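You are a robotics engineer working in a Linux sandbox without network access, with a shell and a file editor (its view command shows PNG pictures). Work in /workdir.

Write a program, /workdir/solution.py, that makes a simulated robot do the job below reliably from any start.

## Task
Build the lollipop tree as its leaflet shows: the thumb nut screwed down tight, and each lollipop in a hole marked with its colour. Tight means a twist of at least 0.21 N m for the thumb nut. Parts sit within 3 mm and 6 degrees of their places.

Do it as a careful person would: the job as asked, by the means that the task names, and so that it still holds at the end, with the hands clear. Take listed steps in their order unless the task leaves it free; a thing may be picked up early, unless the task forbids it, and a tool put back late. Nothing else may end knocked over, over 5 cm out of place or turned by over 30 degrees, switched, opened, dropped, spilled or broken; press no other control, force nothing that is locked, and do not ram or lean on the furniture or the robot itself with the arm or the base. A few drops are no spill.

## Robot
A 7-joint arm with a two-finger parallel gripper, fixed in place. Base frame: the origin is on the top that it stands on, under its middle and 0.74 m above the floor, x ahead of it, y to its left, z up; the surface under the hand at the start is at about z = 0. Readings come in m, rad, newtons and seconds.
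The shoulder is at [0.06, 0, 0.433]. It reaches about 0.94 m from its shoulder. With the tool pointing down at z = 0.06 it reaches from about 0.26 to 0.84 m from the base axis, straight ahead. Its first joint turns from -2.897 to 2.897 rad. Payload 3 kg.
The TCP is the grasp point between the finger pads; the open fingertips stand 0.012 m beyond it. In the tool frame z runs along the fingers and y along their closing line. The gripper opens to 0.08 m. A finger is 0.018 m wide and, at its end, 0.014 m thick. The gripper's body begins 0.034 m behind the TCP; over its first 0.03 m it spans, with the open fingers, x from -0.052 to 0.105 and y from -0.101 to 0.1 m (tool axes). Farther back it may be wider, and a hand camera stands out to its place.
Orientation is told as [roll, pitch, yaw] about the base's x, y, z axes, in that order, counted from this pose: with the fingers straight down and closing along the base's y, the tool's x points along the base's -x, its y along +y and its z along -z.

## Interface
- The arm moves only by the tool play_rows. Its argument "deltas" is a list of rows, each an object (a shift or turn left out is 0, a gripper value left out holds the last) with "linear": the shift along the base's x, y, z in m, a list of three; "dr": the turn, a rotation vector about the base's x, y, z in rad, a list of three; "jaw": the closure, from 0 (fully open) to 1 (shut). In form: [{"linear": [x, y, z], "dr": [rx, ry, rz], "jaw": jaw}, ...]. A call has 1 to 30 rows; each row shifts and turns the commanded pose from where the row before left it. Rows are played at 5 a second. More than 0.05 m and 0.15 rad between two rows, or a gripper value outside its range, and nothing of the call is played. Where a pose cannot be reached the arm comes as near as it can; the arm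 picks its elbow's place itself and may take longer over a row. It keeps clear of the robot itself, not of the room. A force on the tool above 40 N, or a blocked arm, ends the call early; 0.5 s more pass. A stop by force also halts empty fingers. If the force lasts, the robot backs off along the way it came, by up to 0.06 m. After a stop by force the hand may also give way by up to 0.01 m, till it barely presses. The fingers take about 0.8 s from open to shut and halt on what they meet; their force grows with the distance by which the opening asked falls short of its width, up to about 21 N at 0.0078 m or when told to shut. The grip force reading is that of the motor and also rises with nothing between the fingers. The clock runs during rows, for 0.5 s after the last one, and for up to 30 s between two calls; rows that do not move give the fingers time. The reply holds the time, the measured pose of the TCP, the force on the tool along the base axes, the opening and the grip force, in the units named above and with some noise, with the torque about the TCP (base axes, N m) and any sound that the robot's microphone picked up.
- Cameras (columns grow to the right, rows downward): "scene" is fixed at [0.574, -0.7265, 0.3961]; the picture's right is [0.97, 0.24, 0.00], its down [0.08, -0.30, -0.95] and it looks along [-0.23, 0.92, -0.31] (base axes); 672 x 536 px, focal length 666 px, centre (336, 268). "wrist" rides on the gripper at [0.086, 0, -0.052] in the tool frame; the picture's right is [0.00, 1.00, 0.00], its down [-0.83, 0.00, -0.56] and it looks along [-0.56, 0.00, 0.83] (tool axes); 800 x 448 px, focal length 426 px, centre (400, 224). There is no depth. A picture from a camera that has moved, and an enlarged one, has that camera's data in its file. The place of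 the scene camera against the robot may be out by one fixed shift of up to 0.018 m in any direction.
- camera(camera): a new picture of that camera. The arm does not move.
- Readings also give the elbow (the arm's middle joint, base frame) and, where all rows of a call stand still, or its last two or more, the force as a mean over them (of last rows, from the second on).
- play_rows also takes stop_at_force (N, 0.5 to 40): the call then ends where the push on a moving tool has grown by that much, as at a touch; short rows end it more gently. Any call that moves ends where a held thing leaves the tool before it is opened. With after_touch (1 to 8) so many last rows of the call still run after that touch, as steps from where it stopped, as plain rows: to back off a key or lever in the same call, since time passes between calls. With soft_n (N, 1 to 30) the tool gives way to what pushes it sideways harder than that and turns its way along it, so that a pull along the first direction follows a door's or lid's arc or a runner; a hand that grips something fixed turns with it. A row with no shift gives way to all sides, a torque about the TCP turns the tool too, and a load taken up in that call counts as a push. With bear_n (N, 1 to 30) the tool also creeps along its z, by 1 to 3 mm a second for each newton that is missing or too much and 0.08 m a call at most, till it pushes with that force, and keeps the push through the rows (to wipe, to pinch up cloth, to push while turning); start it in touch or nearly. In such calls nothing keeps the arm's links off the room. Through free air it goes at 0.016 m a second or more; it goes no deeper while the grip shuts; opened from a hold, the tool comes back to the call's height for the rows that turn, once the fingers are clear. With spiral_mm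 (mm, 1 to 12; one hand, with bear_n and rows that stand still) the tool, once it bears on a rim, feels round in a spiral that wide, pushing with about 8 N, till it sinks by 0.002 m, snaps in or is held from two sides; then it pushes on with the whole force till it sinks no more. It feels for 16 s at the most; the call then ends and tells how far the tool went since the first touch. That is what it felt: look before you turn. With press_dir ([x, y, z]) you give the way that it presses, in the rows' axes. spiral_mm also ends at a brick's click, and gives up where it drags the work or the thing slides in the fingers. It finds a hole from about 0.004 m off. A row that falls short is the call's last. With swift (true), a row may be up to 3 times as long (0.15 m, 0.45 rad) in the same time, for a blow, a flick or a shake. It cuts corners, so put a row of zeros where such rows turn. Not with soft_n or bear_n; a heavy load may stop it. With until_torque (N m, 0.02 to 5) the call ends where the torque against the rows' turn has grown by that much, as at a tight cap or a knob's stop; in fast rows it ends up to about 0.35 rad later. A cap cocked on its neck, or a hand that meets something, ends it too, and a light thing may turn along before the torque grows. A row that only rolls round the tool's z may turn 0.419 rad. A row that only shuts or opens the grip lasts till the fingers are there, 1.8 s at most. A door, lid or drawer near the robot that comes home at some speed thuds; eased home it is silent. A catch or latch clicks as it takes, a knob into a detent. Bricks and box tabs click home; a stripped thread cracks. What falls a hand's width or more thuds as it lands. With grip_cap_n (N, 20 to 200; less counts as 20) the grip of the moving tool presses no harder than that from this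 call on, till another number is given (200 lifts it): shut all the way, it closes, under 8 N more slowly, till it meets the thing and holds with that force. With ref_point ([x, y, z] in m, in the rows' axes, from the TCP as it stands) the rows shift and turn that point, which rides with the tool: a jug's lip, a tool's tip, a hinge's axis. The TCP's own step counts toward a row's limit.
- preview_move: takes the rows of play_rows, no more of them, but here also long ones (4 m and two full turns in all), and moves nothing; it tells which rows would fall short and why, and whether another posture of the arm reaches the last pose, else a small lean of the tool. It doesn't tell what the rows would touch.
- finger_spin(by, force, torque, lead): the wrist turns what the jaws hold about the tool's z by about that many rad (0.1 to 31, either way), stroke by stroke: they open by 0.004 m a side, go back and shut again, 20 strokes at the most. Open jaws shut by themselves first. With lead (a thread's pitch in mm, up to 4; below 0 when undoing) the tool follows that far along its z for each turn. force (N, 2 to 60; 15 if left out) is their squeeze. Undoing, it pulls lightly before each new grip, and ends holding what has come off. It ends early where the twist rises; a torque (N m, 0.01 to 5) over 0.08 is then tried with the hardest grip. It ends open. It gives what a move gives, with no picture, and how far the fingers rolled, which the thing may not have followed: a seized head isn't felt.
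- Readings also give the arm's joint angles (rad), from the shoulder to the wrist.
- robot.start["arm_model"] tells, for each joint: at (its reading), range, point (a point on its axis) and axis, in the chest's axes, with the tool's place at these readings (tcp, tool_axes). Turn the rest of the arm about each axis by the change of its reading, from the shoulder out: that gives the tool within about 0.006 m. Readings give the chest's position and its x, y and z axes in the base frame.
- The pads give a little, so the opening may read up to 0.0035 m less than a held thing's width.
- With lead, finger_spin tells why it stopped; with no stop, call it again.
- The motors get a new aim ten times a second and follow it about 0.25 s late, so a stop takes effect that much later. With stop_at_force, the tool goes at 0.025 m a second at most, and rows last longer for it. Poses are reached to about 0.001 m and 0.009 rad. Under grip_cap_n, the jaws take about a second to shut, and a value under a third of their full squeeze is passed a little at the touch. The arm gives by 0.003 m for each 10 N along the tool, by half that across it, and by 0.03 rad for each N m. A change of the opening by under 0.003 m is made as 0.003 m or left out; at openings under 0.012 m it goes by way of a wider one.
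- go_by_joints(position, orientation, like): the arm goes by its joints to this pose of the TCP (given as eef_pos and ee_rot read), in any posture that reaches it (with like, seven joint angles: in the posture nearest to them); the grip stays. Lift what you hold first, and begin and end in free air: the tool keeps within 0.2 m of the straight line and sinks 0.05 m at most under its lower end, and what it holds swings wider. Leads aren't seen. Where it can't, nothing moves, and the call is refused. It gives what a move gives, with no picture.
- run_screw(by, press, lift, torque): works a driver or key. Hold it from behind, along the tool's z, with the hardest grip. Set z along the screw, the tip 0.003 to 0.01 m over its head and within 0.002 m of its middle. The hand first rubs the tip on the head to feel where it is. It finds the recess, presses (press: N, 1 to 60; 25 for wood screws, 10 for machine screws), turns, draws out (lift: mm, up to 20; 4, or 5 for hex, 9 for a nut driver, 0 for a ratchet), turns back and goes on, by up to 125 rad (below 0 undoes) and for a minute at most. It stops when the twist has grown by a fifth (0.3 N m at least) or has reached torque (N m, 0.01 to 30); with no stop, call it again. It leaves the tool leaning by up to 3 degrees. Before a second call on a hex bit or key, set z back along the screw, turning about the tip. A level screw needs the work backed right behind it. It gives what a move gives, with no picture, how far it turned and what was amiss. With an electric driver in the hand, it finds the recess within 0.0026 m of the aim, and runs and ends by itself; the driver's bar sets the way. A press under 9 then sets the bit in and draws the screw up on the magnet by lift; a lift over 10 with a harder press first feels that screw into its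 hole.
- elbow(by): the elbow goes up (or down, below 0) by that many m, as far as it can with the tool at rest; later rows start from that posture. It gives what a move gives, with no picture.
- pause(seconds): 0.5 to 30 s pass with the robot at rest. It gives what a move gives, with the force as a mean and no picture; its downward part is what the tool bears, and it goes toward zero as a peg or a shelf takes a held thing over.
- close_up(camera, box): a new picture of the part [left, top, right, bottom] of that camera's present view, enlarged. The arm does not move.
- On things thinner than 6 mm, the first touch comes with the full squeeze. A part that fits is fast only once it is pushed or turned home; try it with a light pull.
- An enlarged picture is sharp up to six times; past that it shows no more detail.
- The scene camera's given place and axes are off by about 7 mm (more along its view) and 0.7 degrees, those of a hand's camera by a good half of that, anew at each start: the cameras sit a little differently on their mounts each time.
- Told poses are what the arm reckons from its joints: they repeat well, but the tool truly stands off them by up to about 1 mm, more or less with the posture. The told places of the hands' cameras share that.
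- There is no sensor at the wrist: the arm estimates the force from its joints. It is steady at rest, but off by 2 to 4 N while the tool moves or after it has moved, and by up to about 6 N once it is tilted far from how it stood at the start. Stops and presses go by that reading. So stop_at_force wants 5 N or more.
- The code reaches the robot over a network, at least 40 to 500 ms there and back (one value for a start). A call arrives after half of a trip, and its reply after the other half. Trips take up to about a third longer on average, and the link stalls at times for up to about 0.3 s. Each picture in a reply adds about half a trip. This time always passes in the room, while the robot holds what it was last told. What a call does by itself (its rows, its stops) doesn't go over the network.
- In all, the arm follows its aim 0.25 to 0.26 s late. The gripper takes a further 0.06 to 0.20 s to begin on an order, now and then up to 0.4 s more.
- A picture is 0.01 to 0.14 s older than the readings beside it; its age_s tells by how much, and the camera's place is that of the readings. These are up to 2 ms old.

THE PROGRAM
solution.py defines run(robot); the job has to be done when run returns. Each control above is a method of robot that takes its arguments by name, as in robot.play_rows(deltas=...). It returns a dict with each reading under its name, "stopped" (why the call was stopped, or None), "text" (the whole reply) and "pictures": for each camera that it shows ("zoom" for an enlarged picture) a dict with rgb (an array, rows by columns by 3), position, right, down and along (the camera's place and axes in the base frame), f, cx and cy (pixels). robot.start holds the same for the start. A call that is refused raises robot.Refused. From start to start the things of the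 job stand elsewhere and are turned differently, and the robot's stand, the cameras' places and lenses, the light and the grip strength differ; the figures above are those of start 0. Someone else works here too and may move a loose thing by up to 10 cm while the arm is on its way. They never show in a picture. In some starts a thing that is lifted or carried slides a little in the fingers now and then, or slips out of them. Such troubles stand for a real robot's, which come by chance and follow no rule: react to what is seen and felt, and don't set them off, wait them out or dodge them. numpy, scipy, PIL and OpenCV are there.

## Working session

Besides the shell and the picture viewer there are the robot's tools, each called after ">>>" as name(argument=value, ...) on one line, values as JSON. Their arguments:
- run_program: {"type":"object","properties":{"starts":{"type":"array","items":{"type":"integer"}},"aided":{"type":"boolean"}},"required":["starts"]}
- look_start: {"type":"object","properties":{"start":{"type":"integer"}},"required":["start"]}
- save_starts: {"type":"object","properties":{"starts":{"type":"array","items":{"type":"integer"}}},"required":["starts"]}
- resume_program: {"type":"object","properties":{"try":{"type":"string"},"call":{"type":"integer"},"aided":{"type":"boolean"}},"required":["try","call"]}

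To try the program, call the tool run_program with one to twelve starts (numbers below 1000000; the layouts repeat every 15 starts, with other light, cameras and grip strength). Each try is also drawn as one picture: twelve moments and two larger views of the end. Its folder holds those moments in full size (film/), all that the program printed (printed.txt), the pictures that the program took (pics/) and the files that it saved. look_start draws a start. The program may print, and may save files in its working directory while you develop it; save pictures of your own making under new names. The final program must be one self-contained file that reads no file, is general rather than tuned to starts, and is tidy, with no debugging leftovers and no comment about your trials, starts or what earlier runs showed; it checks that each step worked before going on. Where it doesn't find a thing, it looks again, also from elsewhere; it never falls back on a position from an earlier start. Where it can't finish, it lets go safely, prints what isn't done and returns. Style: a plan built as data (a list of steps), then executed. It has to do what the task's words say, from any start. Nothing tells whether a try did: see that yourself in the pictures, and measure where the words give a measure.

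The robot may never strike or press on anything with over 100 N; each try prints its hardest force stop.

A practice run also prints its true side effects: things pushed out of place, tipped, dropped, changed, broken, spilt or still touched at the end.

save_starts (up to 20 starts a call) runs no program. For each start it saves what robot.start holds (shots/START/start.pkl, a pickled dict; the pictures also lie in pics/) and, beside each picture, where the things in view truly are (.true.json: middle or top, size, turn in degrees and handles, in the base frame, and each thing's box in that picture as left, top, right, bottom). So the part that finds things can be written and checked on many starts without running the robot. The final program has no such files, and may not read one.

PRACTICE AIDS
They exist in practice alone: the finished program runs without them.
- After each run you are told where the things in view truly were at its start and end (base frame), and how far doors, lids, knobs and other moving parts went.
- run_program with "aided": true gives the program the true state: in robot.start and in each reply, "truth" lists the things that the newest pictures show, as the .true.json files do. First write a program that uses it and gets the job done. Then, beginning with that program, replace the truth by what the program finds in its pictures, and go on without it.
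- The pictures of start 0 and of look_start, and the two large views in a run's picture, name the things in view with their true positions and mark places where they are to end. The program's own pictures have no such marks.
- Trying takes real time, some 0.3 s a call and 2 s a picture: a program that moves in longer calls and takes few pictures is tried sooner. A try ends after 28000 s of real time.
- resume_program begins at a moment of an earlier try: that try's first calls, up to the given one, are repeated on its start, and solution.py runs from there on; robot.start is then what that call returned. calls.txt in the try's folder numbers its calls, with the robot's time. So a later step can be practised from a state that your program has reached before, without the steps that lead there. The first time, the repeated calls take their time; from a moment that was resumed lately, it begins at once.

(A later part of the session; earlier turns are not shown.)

```bash
cd /workdir; ls; ls src dev runs; cat src/a_head.py; cat src/b_arm.py
```

```text
dev
pics
runs
shots
solution.py
src
start0
dev:
__pycache__
build.sh
col.py
feas.py
h.py
kin.py
kin0.py
m1.py
m2.py
m3.py
m4.py
m5.py
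m_scene0.png
m_scene1.png
m_scene2.png
m_wrist0.png
m_wrist1.png
m_wrist2.png
main.py
maps.png
maps.py
mont.py
ov.py
sc0.npy
t.png
t2.png
tile.py
vis.py

runs:
002_start1
003_start0
004_start0
005_start8

src:
a_head.py
b_arm.py
"""Builds the lollipop tree: two tiers on the post, the thumb nut, then twelve lollipops."""
import itertools
from dataclasses import dataclass, field, replace

import cv2
import numpy as np
from scipy import ndimage
from scipy.optimize import least_squares
from scipy.spatial.transform import Rotation

UP = np.array([0.0, 0.0, 1.0])
rad = np.radians


class Trouble(Exception):
    """An attempt did not work out."""


# ---------------------------------------------------------------- the kit (metres)

FOOT_RADIUS, FOOT_THICKNESS, COLLAR_RADIUS, COLLAR_TOP = 0.066, 0.016, 0.022, 0.035
POST_SIDE, POST_SHOULDER, STUD_TOP = 0.014, 0.141, 0.158
DISC_THICKNESS, MARK_RADIUS, SINK_RADIUS = 0.018, 0.010, 0.004
NUT_RADIUS, NUT_HEIGHT, NUT_SEAT, THREAD_PITCH_MM = 0.016, 0.026, 0.145, 1.25
HEAD_RADIUS, BELT_RADIUS, STICK_RADIUS, STICK_REACH = 0.0127, 0.0134, 0.002, 0.0805
HOLE_DEPTH = 0.015
BLOCK_LENGTH, BLOCK_HEIGHT = 0.22, 0.028
SHEET_WIDTH, SHEET_LENGTH, SHEET_SLOPE, SHEET_DEPTH = 0.42, 0.297, rad(62), 0.195


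@dataclass(frozen=True)
class TierKind:
    radius: float
    height: float
    hub: float
    ring: float
    seat: float
    marks: tuple  # colour and angle from a flat of the square bore


TIERS = {
    "large tier": TierKind(0.09, 0.06, 0.017, 0.077, 0.035,
                           tuple(("yellow" if k % 2 else "red", k * np.pi / 4) for k in range(8))),
    "small tier": TierKind(0.05, 0.05, 0.016, 0.036, 0.095,
                           tuple(("green", k * np.pi / 4) for k in (1, 3, 5, 7))),
}


# ---------------------------------------------------------------- small geometry

def norm(v):
    return np.linalg.norm(v, axis=-1)


def unit(v):
    return v / norm(v)[..., None]


def heading(angle):
    return np.stack([np.cos(angle), np.sin(angle), np.zeros_like(angle)], -1)


def bearing(v):
    return np.arctan2(v[..., 1], v[..., 0])


def wrap(angle, period=2 * np.pi):
    return (angle + period / 2) % period - period / 2


def at_height(point, z):
    return np.array([point[0], point[1], z])


def turn_about(axis, angle):
    angle = np.asarray(angle, float)
    i, j = (axis + 1) % 3, (axis + 2) % 3
    matrix = np.zeros(angle.shape + (3, 3))
    matrix[..., axis, axis] = 1
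    matrix[..., i, i] = matrix[..., j, j] = np.cos(angle)
    matrix[..., j, i] = np.sin(angle)
    matrix[..., i, j] = -matrix[..., j, i]
    return matrix


def rx(angle):
    return turn_about(0, angle)


def ry(angle):
    return turn_about(1, angle)


def rz(angle):
    return turn_about(2, angle)


def turned(vector):
    return Rotation.from_rotvec(vector).as_matrix()


def turn_between(start, end):
    return Rotation.from_matrix(end @ np.swapaxes(start, -1, -2)).as_rotvec()


def swing(a, b):
    """The least rotation that takes unit vector a to unit vector b."""
    axis = np.cross(a, b)
    return turned(axis / np.maximum(norm(axis), 1e-9)[..., None]
                  * np.arctan2(norm(axis), (a * b).sum(-1))[..., None])


def grid(*axes):
    return [a.ravel() for a in np.meshgrid(*axes, indexing="ij")]


# ---------------------------------------------------------------- the arm's kinematics

DOWN = np.diag([-1.0, 1.0, -1.0])
SHOULDER = np.array([0.06, 0.0, 0.433])
UPPER_ARM, FOREARM, ELBOW_OFFSET, WRIST_OFFSET, TOOL_LENGTH = 0.316, 0.384, 0.0825, 0.088, 0.207
LINKS = ((0, 0, 0), (0, 0, -1), (0, UPPER_ARM, 1), (ELBOW_OFFSET, 0, 1),
         (-ELBOW_OFFSET, FOREARM, -1), (0, 0, 1), (WRIST_OFFSET, 0, 1))
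JOINT_SIGN = np.array([1, 1, 1, -1, 1, -1, 1.0])
JOINT_ZERO = np.array([0, 0, 0, 0, 0, np.pi, np.pi / 4])
JOINT_LOW = np.array([-2.862, -1.727, -2.862, 0.5, -2.862, -0.575, -3.647])
JOINT_HIGH = np.array([2.862, 1.727, 2.862, 3.036, 2.862, 3.124, 2.076])
FLANGE_TURN = 0.75 * np.pi


def link_frames(q):
    """Place and axes of the seven links and of the tool, for any number of postures."""
    angles = np.asarray(q, float) * JOINT_SIGN + JOINT_ZERO
    axes = np.broadcast_to(np.eye(3), angles.shape[:-1] + (3, 3))
    place, frames = SHOULDER, []
    for k, (across, along, twist) in enumerate(LINKS):
        place = place + across * axes[..., 0]
        axes = axes @ rx(twist * np.pi / 2)
        place = place + along * axes[..., 2]
        axes = axes @ rz(angles[..., k])
        frames.append((place, axes))
    return frames + [(place + TOOL_LENGTH * axes[..., 2], axes @ rz(FLANGE_TURN))]


def tool_pose(q):
    return link_frames(q)[-1]


def joint_room(q):
    return np.minimum(q - JOINT_LOW, JOINT_HIGH - q).min(-1)


def inverse_kinematics(places, axes, samples=48):
    """Postures that reach the tool poses, over a sweep of the last joint, and whose pose each is."""
    last = np.linspace(JOINT_LOW[6] + 0.08, JOINT_HIGH[6] - 0.08, samples) + JOINT_ZERO[6]
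    owner, t7 = grid(np.arange(len(places)), last)
    link6 = axes[owner] @ rz(-FLANGE_TURN - t7) @ rx(-np.pi / 2)
    to_shoulder = SHOULDER - places[owner] + TOOL_LENGTH * axes[owner, :, 2] + WRIST_OFFSET * link6[..., 0]
    upper, fore = np.hypot(ELBOW_OFFSET, UPPER_ARM), np.hypot(ELBOW_OFFSET, FOREARM)
    cosine = (upper ** 2 + fore ** 2 - norm(to_shoulder) ** 2) / (2 * upper * fore)
    t4 = (np.arccos(np.clip(cosine, -1, 1)) + np.arctan2(-UPPER_ARM, -ELBOW_OFFSET)
          - np.arctan2(FOREARM, -ELBOW_OFFSET))
    x4 = ELBOW_OFFSET * (1 - np.cos(t4)) - UPPER_ARM * np.sin(t4)
    y4 = ELBOW_OFFSET * np.sin(t4) - UPPER_ARM * np.cos(t4) - FOREARM
    v6 = np.einsum("nji,nj->ni", link6, to_shoulder)
    keep = (np.abs(cosine) < 1) & (np.abs(v6[:, 2]) < np.abs(x4))
    owner, t7, link6, t4, x4, y4, v6 = (a[keep] for a in (owner, t7, link6, t4, x4, y4, v6))
    first, found = np.arcsin(v6[:, 2] / x4), []
    for t5 in (first, wrap(np.pi - first)):
        t6 = (np.arctan2(y4, x4 * np.cos(t5)) - bearing(v6) + 1) % (2 * np.pi) - 1
        link3 = link6 @ rz(-t6) @ ry(-t5) @ rz(-t4) @ rx(-np.pi / 2)
        t1, t2 = bearing(link3[:, :, 2]), np.arccos(np.clip(link3[:, 2, 2], -1, 1))
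        t3 = np.arctan2(link3[:, 2, 1], -link3[:, 2, 0])
        for shoulder in ((t1, t2, t3), (wrap(t1 + np.pi), -t2, wrap(t3 + np.pi))):
            found.append(np.stack([*shoulder, t4, t5, t6, t7], -1))
    q = (np.concatenate(found) - JOINT_ZERO) * JOINT_SIGN
    keep = joint_room(q) > 0.01
    return q[keep], np.tile(owner, 4)[keep]


def settle(q, place, axes):
    """The posture near q that reaches a nearby tool pose, as the arm would track it, or None."""
    q = np.array(q, float)
    for _ in range(12):
        frames = link_frames(q)
        error = np.concatenate([place - frames[-1][0], 0.3 * turn_between(frames[-1][1], axes)])
        if norm(error) < 1e-4:
            return q
        spins = np.array([f[1][:, 2] for f in frames[:7]]) * JOINT_SIGN[:, None]
        levers = frames[-1][0] - np.array([f[0] for f in frames[:7]])
        jacobian = np.hstack([np.cross(spins, levers), 0.3 * spins]).T
        jacobian[:, np.minimum(q - JOINT_LOW, JOINT_HIGH - q) < 0.005] *= 0.05
        step = jacobian.T @ np.linalg.solve(jacobian @ jacobian.T + 1e-5 * np.eye(6), error)
        q = np.clip(q + step / max(1.0, np.abs(step).max() / 0.3), JOINT_LOW, JOINT_HIGH)
    return None


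def track(q, places, axes):
    """Postures along straight tool moves through the places, or None where the arm cannot follow."""
    postures, here = [np.array(q, float)], tool_pose(q)[0]
    for there in places:
        for place in np.linspace(here, there, int(norm(there - here) / 0.012) + 2)[1:]:
            q = settle(postures[-1], place, axes)
            if q is None or np.abs(q - postures[-1]).max() > 0.25:
                return None
            postures.append(q)
        here = there
    return np.array(postures)


def awkwardness(q):
    """A cost that grows near joint limits, with a stretched or swung-out elbow and a flipped wrist."""
    room = np.minimum(q - JOINT_LOW, JOINT_HIGH - q)
    return ((np.maximum(0, 1 - room / 0.3) ** 2).sum(-1) + 0.12 * q[..., 2] ** 2 + 0.04 * q[..., 4] ** 2
            + np.maximum(0, 0.9 - q[..., 3]))


# ---------------------------------------------------------------- shapes and clearances

def span(x, y, z, axes=np.eye(3)):
    """A box from its extents: middle, half sizes and axes."""
    extents = np.array([x, y, z], float)
    return extents.mean(1), np.abs(extents[:, 1] - extents[:, 0]) / 2, axes


def box_edges(box, step):
    middle, half, axes = box
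    points = [np.insert(np.array(corner, float), k, t)
              for k in range(3) for corner in itertools.product((-1, 1), repeat=2)
              for t in np.linspace(-1, 1, int(2 * half[k] / step) + 2)]
    return middle + (np.unique(points, axis=0) * half) @ axes.T


def balls_at(points, radius):
    points = np.reshape(points, (-1, 3))
    return np.column_stack([points, np.broadcast_to(radius, len(points))])


def ball_ring(middle, radius, size, step):
    angles = np.linspace(0, 2 * np.pi, int(2 * np.pi * radius / step) + 1, endpoint=False)
    return balls_at(middle + radius * heading(angles), size)


def box_distance(points, box):
    """Signed distance to a box; points are columns."""
    middle, half, axes = (np.float32(a) for a in box)
    over = np.abs(axes.T @ points - (middle @ axes)[:, None]) - half[:, None]
    return np.sqrt((np.maximum(over, 0) ** 2).sum(0)) + np.minimum(over.max(0), 0)


def drum_distance(points, drum):
    """Signed distance to an upright cylinder; points are columns."""
    x, y, radius, bottom, top = np.float32(drum)
    side = np.sqrt((points[0] - x) ** 2 + (points[1] - y) ** 2) - radius
    end = np.abs(points[2] - (bottom + top) / 2) - (top - bottom) / 2
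    return np.sqrt(np.maximum(side, 0) ** 2 + np.maximum(end, 0) ** 2) + np.minimum(np.maximum(side, end), 0)


def columns(points):
    return np.ascontiguousarray(np.reshape(points, (-1, 3)).T, np.float32)


def carried(places, axes, points):
    """Points given in a frame, for each of that frame's poses."""
    return places[..., None, :] + points @ np.swapaxes(axes, -1, -2)


@dataclass
class Shape:
    """Bulky parts as boxes and upright cylinders; thin parts and edges as balls."""
    boxes: list = field(default_factory=list)
    drums: list = field(default_factory=list)
    balls: np.ndarray = field(default_factory=lambda: np.zeros((0, 4)))

    def __add__(self, other):
        return Shape(self.boxes + other.boxes, self.drums + other.drums, np.vstack([self.balls, other.balls]))

    def around(self, point, reach):
        column = columns(point)
        return Shape([b for b in self.boxes if box_distance(column, b)[0] < reach],
                     [d for d in self.drums if drum_distance(column, d)[0] < reach],
                     self.balls[norm(self.balls[:, :3] - point) < reach])

    def solid_distance(self, points):
        column = columns(points)
        least = np.ones(column.shape[1], np.float32)
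        for box in self.boxes:
            least = np.minimum(least, box_distance(column, box))
        for drum in self.drums:
            least = np.minimum(least, drum_distance(column, drum))
        return least.reshape(np.shape(points)[:-1])

    def distance(self, points):
        least = self.solid_distance(points)
        if len(self.balls):
            column, middles = columns(points), np.float32(self.balls[:, :3])
            squares = (middles ** 2).sum(1)[:, None] - 2 * middles @ column + (column ** 2).sum(0)
            gaps = np.sqrt(np.maximum(squares, 0)) - np.float32(self.balls[:, 3:])
            least = np.minimum(least, gaps.min(0).reshape(least.shape))
        return least


HAND_BOXES = (
    span((-0.021, 0.021), (-0.102, 0.102), (-0.05, -0.034)),
    span((-0.027, 0.027), (-0.103, 0.103), (-0.07, -0.05)),
    span((-0.032, 0.032), (-0.103, 0.103), (-0.106, -0.07)),
    span((-0.033, 0.033), (-0.092, 0.102), (-0.145, -0.106)),
    span((-0.052, -0.02), (-0.016, 0.016), (-0.081, -0.044)),
    span((0.03, 0.08), (-0.005, 0.005), (-0.096, -0.074)),
    span((0.078, 0.104), (-0.013, 0.013), (-0.078, -0.052), ry(rad(-34.2))),
)
HAND_POINTS = np.vstack([box_edges(box, 0.035) for box in HAND_BOXES])
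HAND_MARGIN, ARM_MARGIN = 0.002, 0.012
FINGER_REACH = 0.012
LINK_BALLS = {
    2: np.array([(0, 0, -0.1, 0.06), (0.08, 0.06, 0, 0.058), (0.08, 0.02, 0, 0.058)]),
    3: np.array([(0, 0, 0.02, 0.058), (0, 0, 0.06, 0.058), (-0.08, 0.095, 0, 0.06)]),
    4: np.array([(0, 0, -0.22, 0.06), (0, 0.04, -0.18, 0.052), (0, 0.08, -0.13, 0.036),
                 (0, 0.085, -0.08, 0.036), (0, 0.055, 0, 0.058), (0, 0.08, 0, 0.055)]),
    5: np.array([(0, 0, 0, 0.058), (0.044, 0, 0, 0.056), (0.088, 0.035, 0, 0.054), (0.088, -0.015, 0, 0.054)]),
    6: np.array([(0, 0, 0.075, 0.048)]),
}
PLATE = span((-0.197, 0.148), (-0.131, 0.214), (0.064, 0.1))
PLATE_RIM = box_edges(PLATE, 0.012)
STAND = Shape([PLATE, span((-0.095, 0.07), (-0.098, 0.096), (0.1, 0.125))],
              [(0, 0, 0.125, 0, 0.064), (0.06, 0, 0.076, 0.1, 0.17), (0.0, 0, 0.09, 0.1, 0.19),
               (0.06, 0, 0.066, 0.17, 0.24), (0.06, 0, 0.06, 0.24, 0.433)],
              balls_at(PLATE_RIM[PLATE_RIM[:, 0] > -0.1], 0.0))
POLE = Shape(drums=[(-0.162, 0.169, 0.045, 0.1, 1.6)])


def finger_boxes(gap):
    return [box for side in (1, -1) for box in (
        span((-0.009, 0.009), (side * gap / 2, side * (gap / 2 + 0.0145)), (-0.012, FINGER_REACH)),
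        span((-0.0105, 0.0105), (side * (gap / 2 + 0.005), side * (gap / 2 + 0.026)), (-0.034, -0.014)))]


def hand_clearance(room, places, axes, gap):
    """Least distance of the hand from the room and the table, for many tool poses."""
    least = np.ones(len(places))
    local = (room.balls[:, :3] - places[:, None]) @ axes
    fingers = finger_boxes(gap)
    finger_points = np.vstack([box_edges(box, 0.013) for box in fingers])
    for boxes, points, margin in ((HAND_BOXES, HAND_POINTS, HAND_MARGIN), (fingers, finger_points, 0.0)):
        world = carried(places, axes, points)
        gaps = np.minimum(room.solid_distance(world), world[..., 2]).min(1)
        if len(room.balls):
            gaps = np.minimum(gaps, (Shape(list(boxes)).solid_distance(local) - room.balls[:, 3]).min(1))
        least = np.minimum(least, gaps - margin)
    return least


def load_clearance(room, places, axes, load):
    """Least distance from the room of what the hand carries (balls in the tool's frame)."""
    return (room.distance(carried(places, axes, load[:, :3])) - load[:, 3]).min(1)


def arm_clearance(room, q):
    """Least distance of the arm's links from the room, and of its wrist and hand from its own body."""
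    frames = link_frames(q)
    middles = np.concatenate([carried(*frames[k], b[:, :3]) for k, b in LINK_BALLS.items()], 1)
    radii = np.concatenate([b[:, 3] for b in LINK_BALLS.values()])
    gaps = np.minimum((room + POLE).distance(middles), middles[..., 2]) - radii - ARM_MARGIN
    outer = len(LINK_BALLS[2]) + len(LINK_BALLS[3])
    points = np.concatenate([middles[:, outer:], carried(*frames[-1], HAND_POINTS[::3])], 1)
    sizes = np.concatenate([radii[outer:], np.full(len(HAND_POINTS[::3]), 0.006)])
    own, offsets = STAND.solid_distance(points), points - SHOULDER
    for link, low, high in ((1, -0.07, 0.07), (2, 0.0, 0.15)):
        axis = frames[link][1][:, None, :, 2]
        along = np.clip((offsets * axis).sum(-1), low, high)
        own = np.minimum(own, norm(offsets - along[..., None] * axis) - 0.06)
    return gaps.min(1), (own - sizes).min(1)


def clearance(room, q, gap, load=None):
    """Least distance of the whole arm, and its load, from everything."""
    places, axes = tool_pose(q)
    gaps, own = arm_clearance(room, q)
    least = np.minimum(np.minimum(gaps, 3 * own), hand_clearance(room + STAND + POLE, places, axes, gap))
    if load is not None:
        lowest = (carried(places, axes, load[:, :3])[..., 2] - load[:, 3]).min(1)
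        least = np.minimum(least, np.minimum(lowest, load_clearance(room + STAND + POLE, places, axes, load)))
    return least


def best_postures(room, places, axes, near=None):
    """For each tool pose the handiest clear posture and its cost (infinite where there is none)."""
    q, owner = inverse_kinematics(places, axes)
    best, costs = np.zeros((len(places), 7)), np.full(len(places), np.inf)
    cost = awkwardness(q) + (0 if near is None else 0.12 * np.abs(q - near).max(1))
    order = np.lexsort((cost, owner))
    rank = np.arange(len(order)) - np.searchsorted(owner[order], owner[order])
    for low, high in ((0, 4), (4, 16), (16, 200)):
        batch = order[(rank >= low) & (rank < high) & np.isinf(costs[owner[order]])]
        if len(batch):
            gaps, own = arm_clearance(room, q[batch])
            total = cost[batch] + np.maximum(0, 1 - gaps / 0.03) ** 2 + 2 * np.maximum(0, 1 - own / 0.03) ** 2
            for k in np.flatnonzero((gaps > 0) & (own > 0.003)):
                if total[k] < costs[owner[batch[k]]]:
                    costs[owner[batch[k]]], best[owner[batch[k]]] = total[k], q[batch[k]]
    return best, costs


def find_route(room, start, goal, gap, load=None):
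    """Postures between which straight joint moves stay clear, the goal last; None if there are none."""
    ends = np.array([start, goal])
    end_room = np.minimum(clearance(room, ends, gap, load), 0.025) - 0.002

    def clear(a, b):
        q = np.linspace(a, b, int(np.abs(b - a).max() / 0.035) + 3)
        places = tool_pose(q)[0]
        if (places[:, 2].min() < places[[0, -1], 2].min() - 0.03
                or norm(places - np.linspace(places[0], places[-1], len(q))).max() > 0.15):
            middle = (a + b) / 2
            return [middle] if np.abs(b - a).max() > 0.4 and clear(a, middle) == clear(middle, b) == [] else None
        from_ends = np.abs(q[:, None] - ends).max(-1)
        needed = np.minimum(0.025, (end_room + 0.04 * np.maximum(0, from_ends - 0.1)).min(1))
        for part in (slice(3, None, 6), slice(None)):
            if len(q[part]) and (clearance(room, q[part], gap, load) < needed[part]).any():
                return None
        return []

    direct = clear(start, goal)
    if direct is not None:
        return direct + [goal]
    rng, nodes = np.random.default_rng(0), [start, goal]
    for q in ends:
        place, axes = tool_pose(q)
        for rise in (0.06, 0.14, 0.24):
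            path = track(q, [place + rise * UP], axes)
            nodes += [] if path is None else [path[-1]]
    blocked, edges = {(0, 1)}, {}
    for spread in (0.3, 0.5, 0.8, 1.1):
        trial = start + rng.uniform(0, 1, (150, 1)) * (goal - start) + rng.normal(0, spread, (150, 7))
        trial[:, 1] -= rng.uniform(0, 0.6, len(trial))
        trial = np.clip(trial, JOINT_LOW + 0.1, JOINT_HIGH - 0.1)
        trial = trial[(tool_pose(trial)[0][:, 2] > 0.2) & (clearance(room, trial, gap, load) > 0.04)]
        nodes += list(trial[:30])
        steps = np.array(nodes)[:, None] - np.array(nodes)
        lengths = np.abs(steps).max(-1) + 0.2 * norm(steps) + 0.5
        for _ in range(120):
            for i, j in blocked:
                lengths[i, j] = lengths[j, i] = np.inf
            chain = shortest_chain(lengths)
            if chain is None:
                break
            for i, j in zip(chain, chain[1:]):
                if (i, j) not in edges:
                    edges[i, j] = clear(nodes[i], nodes[j])
                if edges[i, j] is None:
                    blocked.add((i, j))
                    break
            else:
                return [q for i, j in zip(chain, chain[1:]) for q in edges[i, j] + [nodes[j]]]
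    return None


def shortest_chain(lengths):
    """The cheapest chain of nodes from node 0 to node 1."""
    cost, before = lengths[0].copy(), np.zeros(len(lengths), int)
    for _ in range(5):
        through = cost[:, None] + lengths
        better = through.min(0) < cost
        cost[better], before[better] = through.min(0)[better], through.argmin(0)[better]
    if np.isinf(cost[1]):
        return None
    chain = [1]
    while chain[0] != 0:
        chain.insert(0, before[chain[0]])
    return chain
```

```bash
cd /workdir; cat dev/h.py dev/vis.py dev/kin.py dev/build.sh dev/tile.py; cat solution.py
```

```text
import numpy as np,time,pickle
from kin import *
D=np.radians
def pose(r): return np.array(r['eef_pos']), Rotation.from_euler('xyz',r['ee_rot']).as_matrix()@DOWN
class H:
    def __init__(s,robot):
        s.robot=robot;s.r=robot.start;s.log=[];s.n=0;s.truth=robot.start.get('truth');s.cmd=pose(s.r)
    def call(s,n,quiet=False,**k):
        t=time.time();r=getattr(s.robot,n)(**k);s.n+=1
        if 'eef_pos' in r:
            s.r=r
            print(s.n,n,'%.1fs'%(time.time()-t),' | '.join(l for l in r['text'].split('\n') if not l.startswith(('chest','elbow','joints allow'))))
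        elif n=='preview_move': print(s.n,r['text'])
        if r.get('truth'): s.truth=r['truth']
        s.log.append((n,k,r,{a:b for a,b in s.r.items() if a not in('pictures',)}))
        return r
    def save(s): pickle.dump(s.log,open('log.pkl','wb'))
    def move(s,p,R=None,jaw=None,step=.04,still=0,**k):
        p0,Ra=pose(s.r)
        if R is None:R=Ra
        d=np.array(p)-p0;w=Rotation.from_matrix(R@Ra.T).as_rotvec()
        n=int(max(np.linalg.norm(d)/step,np.linalg.norm(w)/.13))+1
        rows=[{'linear':list(d/n),'dr':list(w/n)} for i in range(n)]+[{}]*still
        if jaw is not None:rows[0]['jaw']=jaw
        print('   want',np.round(p,4))
        return s.call('play_rows',deltas=rows,**k)
    def jaw(s,j,**k): return s.call('play_rows',deltas=[{'jaw':j}],**k)
    def joints(s,p,R,like=None):
        k={} if like is None else {'like':[float(x) for x in like]}
        return s.call('go_by_joints',position=[float(x) for x in p],orientation=list(Rotation.from_matrix(R@DOWN).as_euler('xyz')),**k)
    def cam(s,c='wrist'):
        s.pic=s.call('camera',camera=c)['pictures'][c];return s.pic
    def zoom(s,pic,c,P,size):
        d=np.array(P)-pic['position'];z=d@pic['along'];u=pic['cx']+pic['f']*(d@pic['right'])/z;v=pic['cy']+pic['f']*(d@pic['down'])/z
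        h=pic['f']*size/z/2;Hh,W=pic['rgb'].shape[:2]
        return s.call('close_up',camera=c,box=[max(0,u-h),max(0,v-h),min(W,u+h),min(Hh,v+h)])['pictures']['zoom']
    def thing(s,name): return [t for t in s.truth if t['name']==name]
def look_pose(target,dist,az,elev):
    """tool pose whose camera looks at target from dist along azimuth az, elev below the horizon"""
    R=rz(az)@ry(-(np.pi/2-elev-D(34.2)))@DOWN
    al=R@np.array([-.5625,0,.8268]);c=np.array(target)-dist*al
    return c-R@np.array([.086,0,-.051]),R
import json,cv2,numpy as np
def load(f):
    j=json.load(open(f+'.json'));p={k:(np.array(v) if isinstance(v,list) else v) for k,v in j.items()};p['rgb']=cv2.imread(f+'.png')[:,:,::-1];return p
def ray(p,u,v): return p['along']+p['right']*(u-p['cx'])/p['f']+p['down']*(v-p['cy'])/p['f']
def onz(p,u,v,z):
    d=ray(p,u,v);return p['position']+d*(z-p['position'][2])/d[2]
def onplane(p,u,v,o,n):
    d=ray(p,u,v);return p['position']+d*((np.array(o)-p['position'])@n)/(d@n)
def proj(p,P):
    d=np.asarray(P)-p['position'];z=d@p['along'];return np.stack([p['cx']+p['f']*(d@p['right'])/z,p['cy']+p['f']*(d@p['down'])/z],-1)
def tri(obs):
    A=np.zeros((3,3));b=np.zeros(3)
    for p,u,v in obs:
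        d=ray(p,u,v);d/=np.linalg.norm(d);M=np.eye(3)-np.outer(d,d);A+=M;b+=M@p['position']
    return np.linalg.solve(A,b)
import numpy as np
from scipy.spatial.transform import Rotation
DOWN=np.diag([-1.,1,-1])
SHOULDER=np.array([.06,0,.433])
LINKS=[(0,0,0),(0,0,-1),(0,.316,1),(.0825,0,1),(-.0825,.384,-1),(0,0,1),(.088,0,1)]
SIGN=np.array([1,1,1,-1,1,-1,1.]); ZERO=np.array([0,0,0,0,0,np.pi,np.pi/4])
LO=np.array([-2.86234,-1.72788,-2.86234,.10472,-2.86234,-.57596,-3.64774]);HI=np.array([2.86234,1.72788,2.86234,3.03687,2.86234,3.12414,2.07694])
def rot(axis,a):
    a=np.asarray(a,float);c,s=np.cos(a),np.sin(a)
    R=np.zeros(a.shape+(3,3));i,j=(axis+1)%3,(axis+2)%3
    R[...,axis,axis]=1;R[...,i,i]=c;R[...,j,j]=c;R[...,i,j]=-s;R[...,j,i]=s
    return R
def rx(a):return rot(0,a)
def ry(a):return rot(1,a)
def rz(a):return rot(2,a)
def frames(q):
    q=np.asarray(q,float)*SIGN+ZERO
    R=np.broadcast_to(np.eye(3),q.shape[:-1]+(3,3));p=np.broadcast_to(SHOULDER,q.shape[:-1]+(3,));out=[]
    for k,(a,d,t) in enumerate(LINKS):
        p=p+a*R[...,0];R=R@rx(t*np.pi/2);p=p+d*R[...,2];R=R@rz(q[...,k]);out.append((p,R))
    out.append((p+.207*R[...,2],R@rz(.75*np.pi)))
    return out
def fk(q):return frames(q)[-1]
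def ik(p,R,q7,margin=0.):
    """p (N,3), R (N,3,3), q7 (N,M) -> (N,M,4,7), ok"""
    p=p[:,None];R7=(R@rz(-.75*np.pi))[:,None];t7=q7+np.pi/4
    R6=R7@rz(-t7)@rx(-np.pi/2)
    v=SHOULDER-(p-.207*R7[...,2]-.088*R6[...,0])
    l1,l2=np.hypot(.0825,.316),np.hypot(.0825,.384)
    c=(l1*l1+l2*l2-(v*v).sum(-1))/(2*l1*l2)
    ok=np.abs(c)<1
    t4=np.arccos(np.clip(c,-1,1))+np.arctan2(-.316,-.0825)-np.arctan2(.384,-.0825)
    vx=-.0825*np.cos(t4)-.316*np.sin(t4)+.0825; vy=.0825*np.sin(t4)-.316*np.cos(t4)-.384
    v6=np.einsum('...ji,...j->...i',R6,v)
    s5=v6[...,2]/vx; ok&=np.abs(s5)<1
    a5=np.arcsin(np.clip(s5,-1,1));out=[]
    wrap=lambda a:(a+np.pi)%(2*np.pi)-np.pi
    for t5 in (a5,wrap(np.pi-a5)):
        t6=(np.arctan2(vy,vx*np.cos(t5))-np.arctan2(v6[...,1],v6[...,0])+1)%(2*np.pi)-1
        R3=R6@rz(-t6)@rx(-np.pi/2)@rz(-t5)@rx(np.pi/2)@rz(-t4)@rx(-np.pi/2)
        t1=np.arctan2(R3[...,1,2],R3[...,0,2]);t2=np.arccos(np.clip(R3[...,2,2],-1,1));t3=np.arctan2(R3[...,2,1],-R3[...,2,0])
        for a in ((t1,t2,t3),(wrap(t1+np.pi),-t2,wrap(t3+np.pi))):
            out.append(np.stack([*a,t4,t5,t6,t7],-1))
    q=(np.stack(out,2)-ZERO)*SIGN
    return q,ok[...,None]&((q>LO+margin)&(q<HI-margin)).all(-1)
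if __name__=='__main__':
    import time
    rng=np.random.default_rng(0);q=rng.uniform(LO,HI,(2000,7));q[:,3]=np.maximum(q[:,3],.5)
    p,R=fk(q);t=time.time();s,ok=ik(p,R,q[:,6:7]);print((np.abs(s[:,0]-q[:,None]).max(-1).min(-1)<1e-5).mean())
    t=time.time();s,ok=ik(p,R,np.broadcast_to(np.linspace(LO[6],HI[6],48),(2000,48)));print(time.time()-t,ok.mean())
    print(fk([0.813, -0.169, 0.033, 2.684, 0.009, 0.627, 0.838]))
#!/bin/bash
cat /workdir/src/[a-z]_*.py > /workdir/dev/main.py
import sys,cv2,numpy as np,os
out,cols,scale=sys.argv[1],int(sys.argv[2]),float(sys.argv[3])
ims=[]
for f in sys.argv[4:]:
    im=cv2.imread(f); im=cv2.resize(im,None,fx=scale,fy=scale,interpolation=cv2.INTER_AREA)
    cv2.putText(im,os.path.basename(f)[:-4],(4,16),0,.55,(255,0,255),2); ims.append(im)
h=max(i.shape[0] for i in ims); w=max(i.shape[1] for i in ims)
rows=(len(ims)+cols-1)//cols
M=np.zeros((rows*h,cols*w,3),np.uint8)
for k,im in enumerate(ims): M[k//cols*h:k//cols*h+im.shape[0],k%cols*w:k%cols*w+im.shape[1]]=im
cv2.imwrite(out,M)
import sys; sys.path.insert(0,'/workdir/dev')
from h import *
def run(robot):
    h=H(robot)
    for az,r,pitch in [(-100,.25,42),(-50,.25,42),(0,.25,42),(50,.25,42),(90,.25,42),(50,.35,15),(0,.35,15),(-50,.35,15)]:
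        a=D(az);R=rz(a)@ry(D(pitch))@DOWN
        c=np.array([.06+r*np.cos(a),r*np.sin(a),.52]);p=c-R@[.0865,0,-.051]
        q,ok=ik(p[None],R[None],np.linspace(-.3,.3,61)[None]);q=q[ok];q=q[np.argmin(np.abs(q[:,2]))]
        print('like',q.round(3))
        try:h.joints(p,R,q)
        except robot.Refused as e: print('refused',e);continue
        h.cam()
    # self motion
    p=np.array([.45,-.1,.3]);R=DOWN
    for q7 in (-.2,-.35,-.05,-.2):
        q,ok=ik(p[None],R[None],np.array([[q7]]));q=q[ok];q=q[np.argmin(np.abs(q-h.r['joint angles']).sum(1))];print('like',q.round(3))
        h.joints(p,R,q)
    # tracking
    h.call('play_rows',deltas=[{}]);h.call('play_rows',deltas=[{}]*3);h.call('pause',seconds=1)
    for i in range(4): h.call('play_rows',deltas=[{'linear':[.0005,0,0]}])
    for i in range(3): h.call('play_rows',deltas=[{'dr':[0,.004,0]}])
    for i in range(3): h.call('play_rows',deltas=[{'linear':[0,0,-.01]}])
    for P,R in [([.5,-.3,.15],rz(-1)@ry(.6)@DOWN),([.4,-.3,.2],rz(1)@ry(-.6)@DOWN)]:
        for i in range(3):h.move(P,R)
    # joints near things
    for P in ([.4,-.3,.1],[.4,-.3,.05],[.4,-.3,.025],[.4,-.3,.015],[.4,-.3,.12],[.41,-.16,.12],[.41,.1,.12]):
        print('go',P)
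        try:h.joints(P,DOWN)
        except robot.Refused as e: print('refused',e)
    h.save()
```

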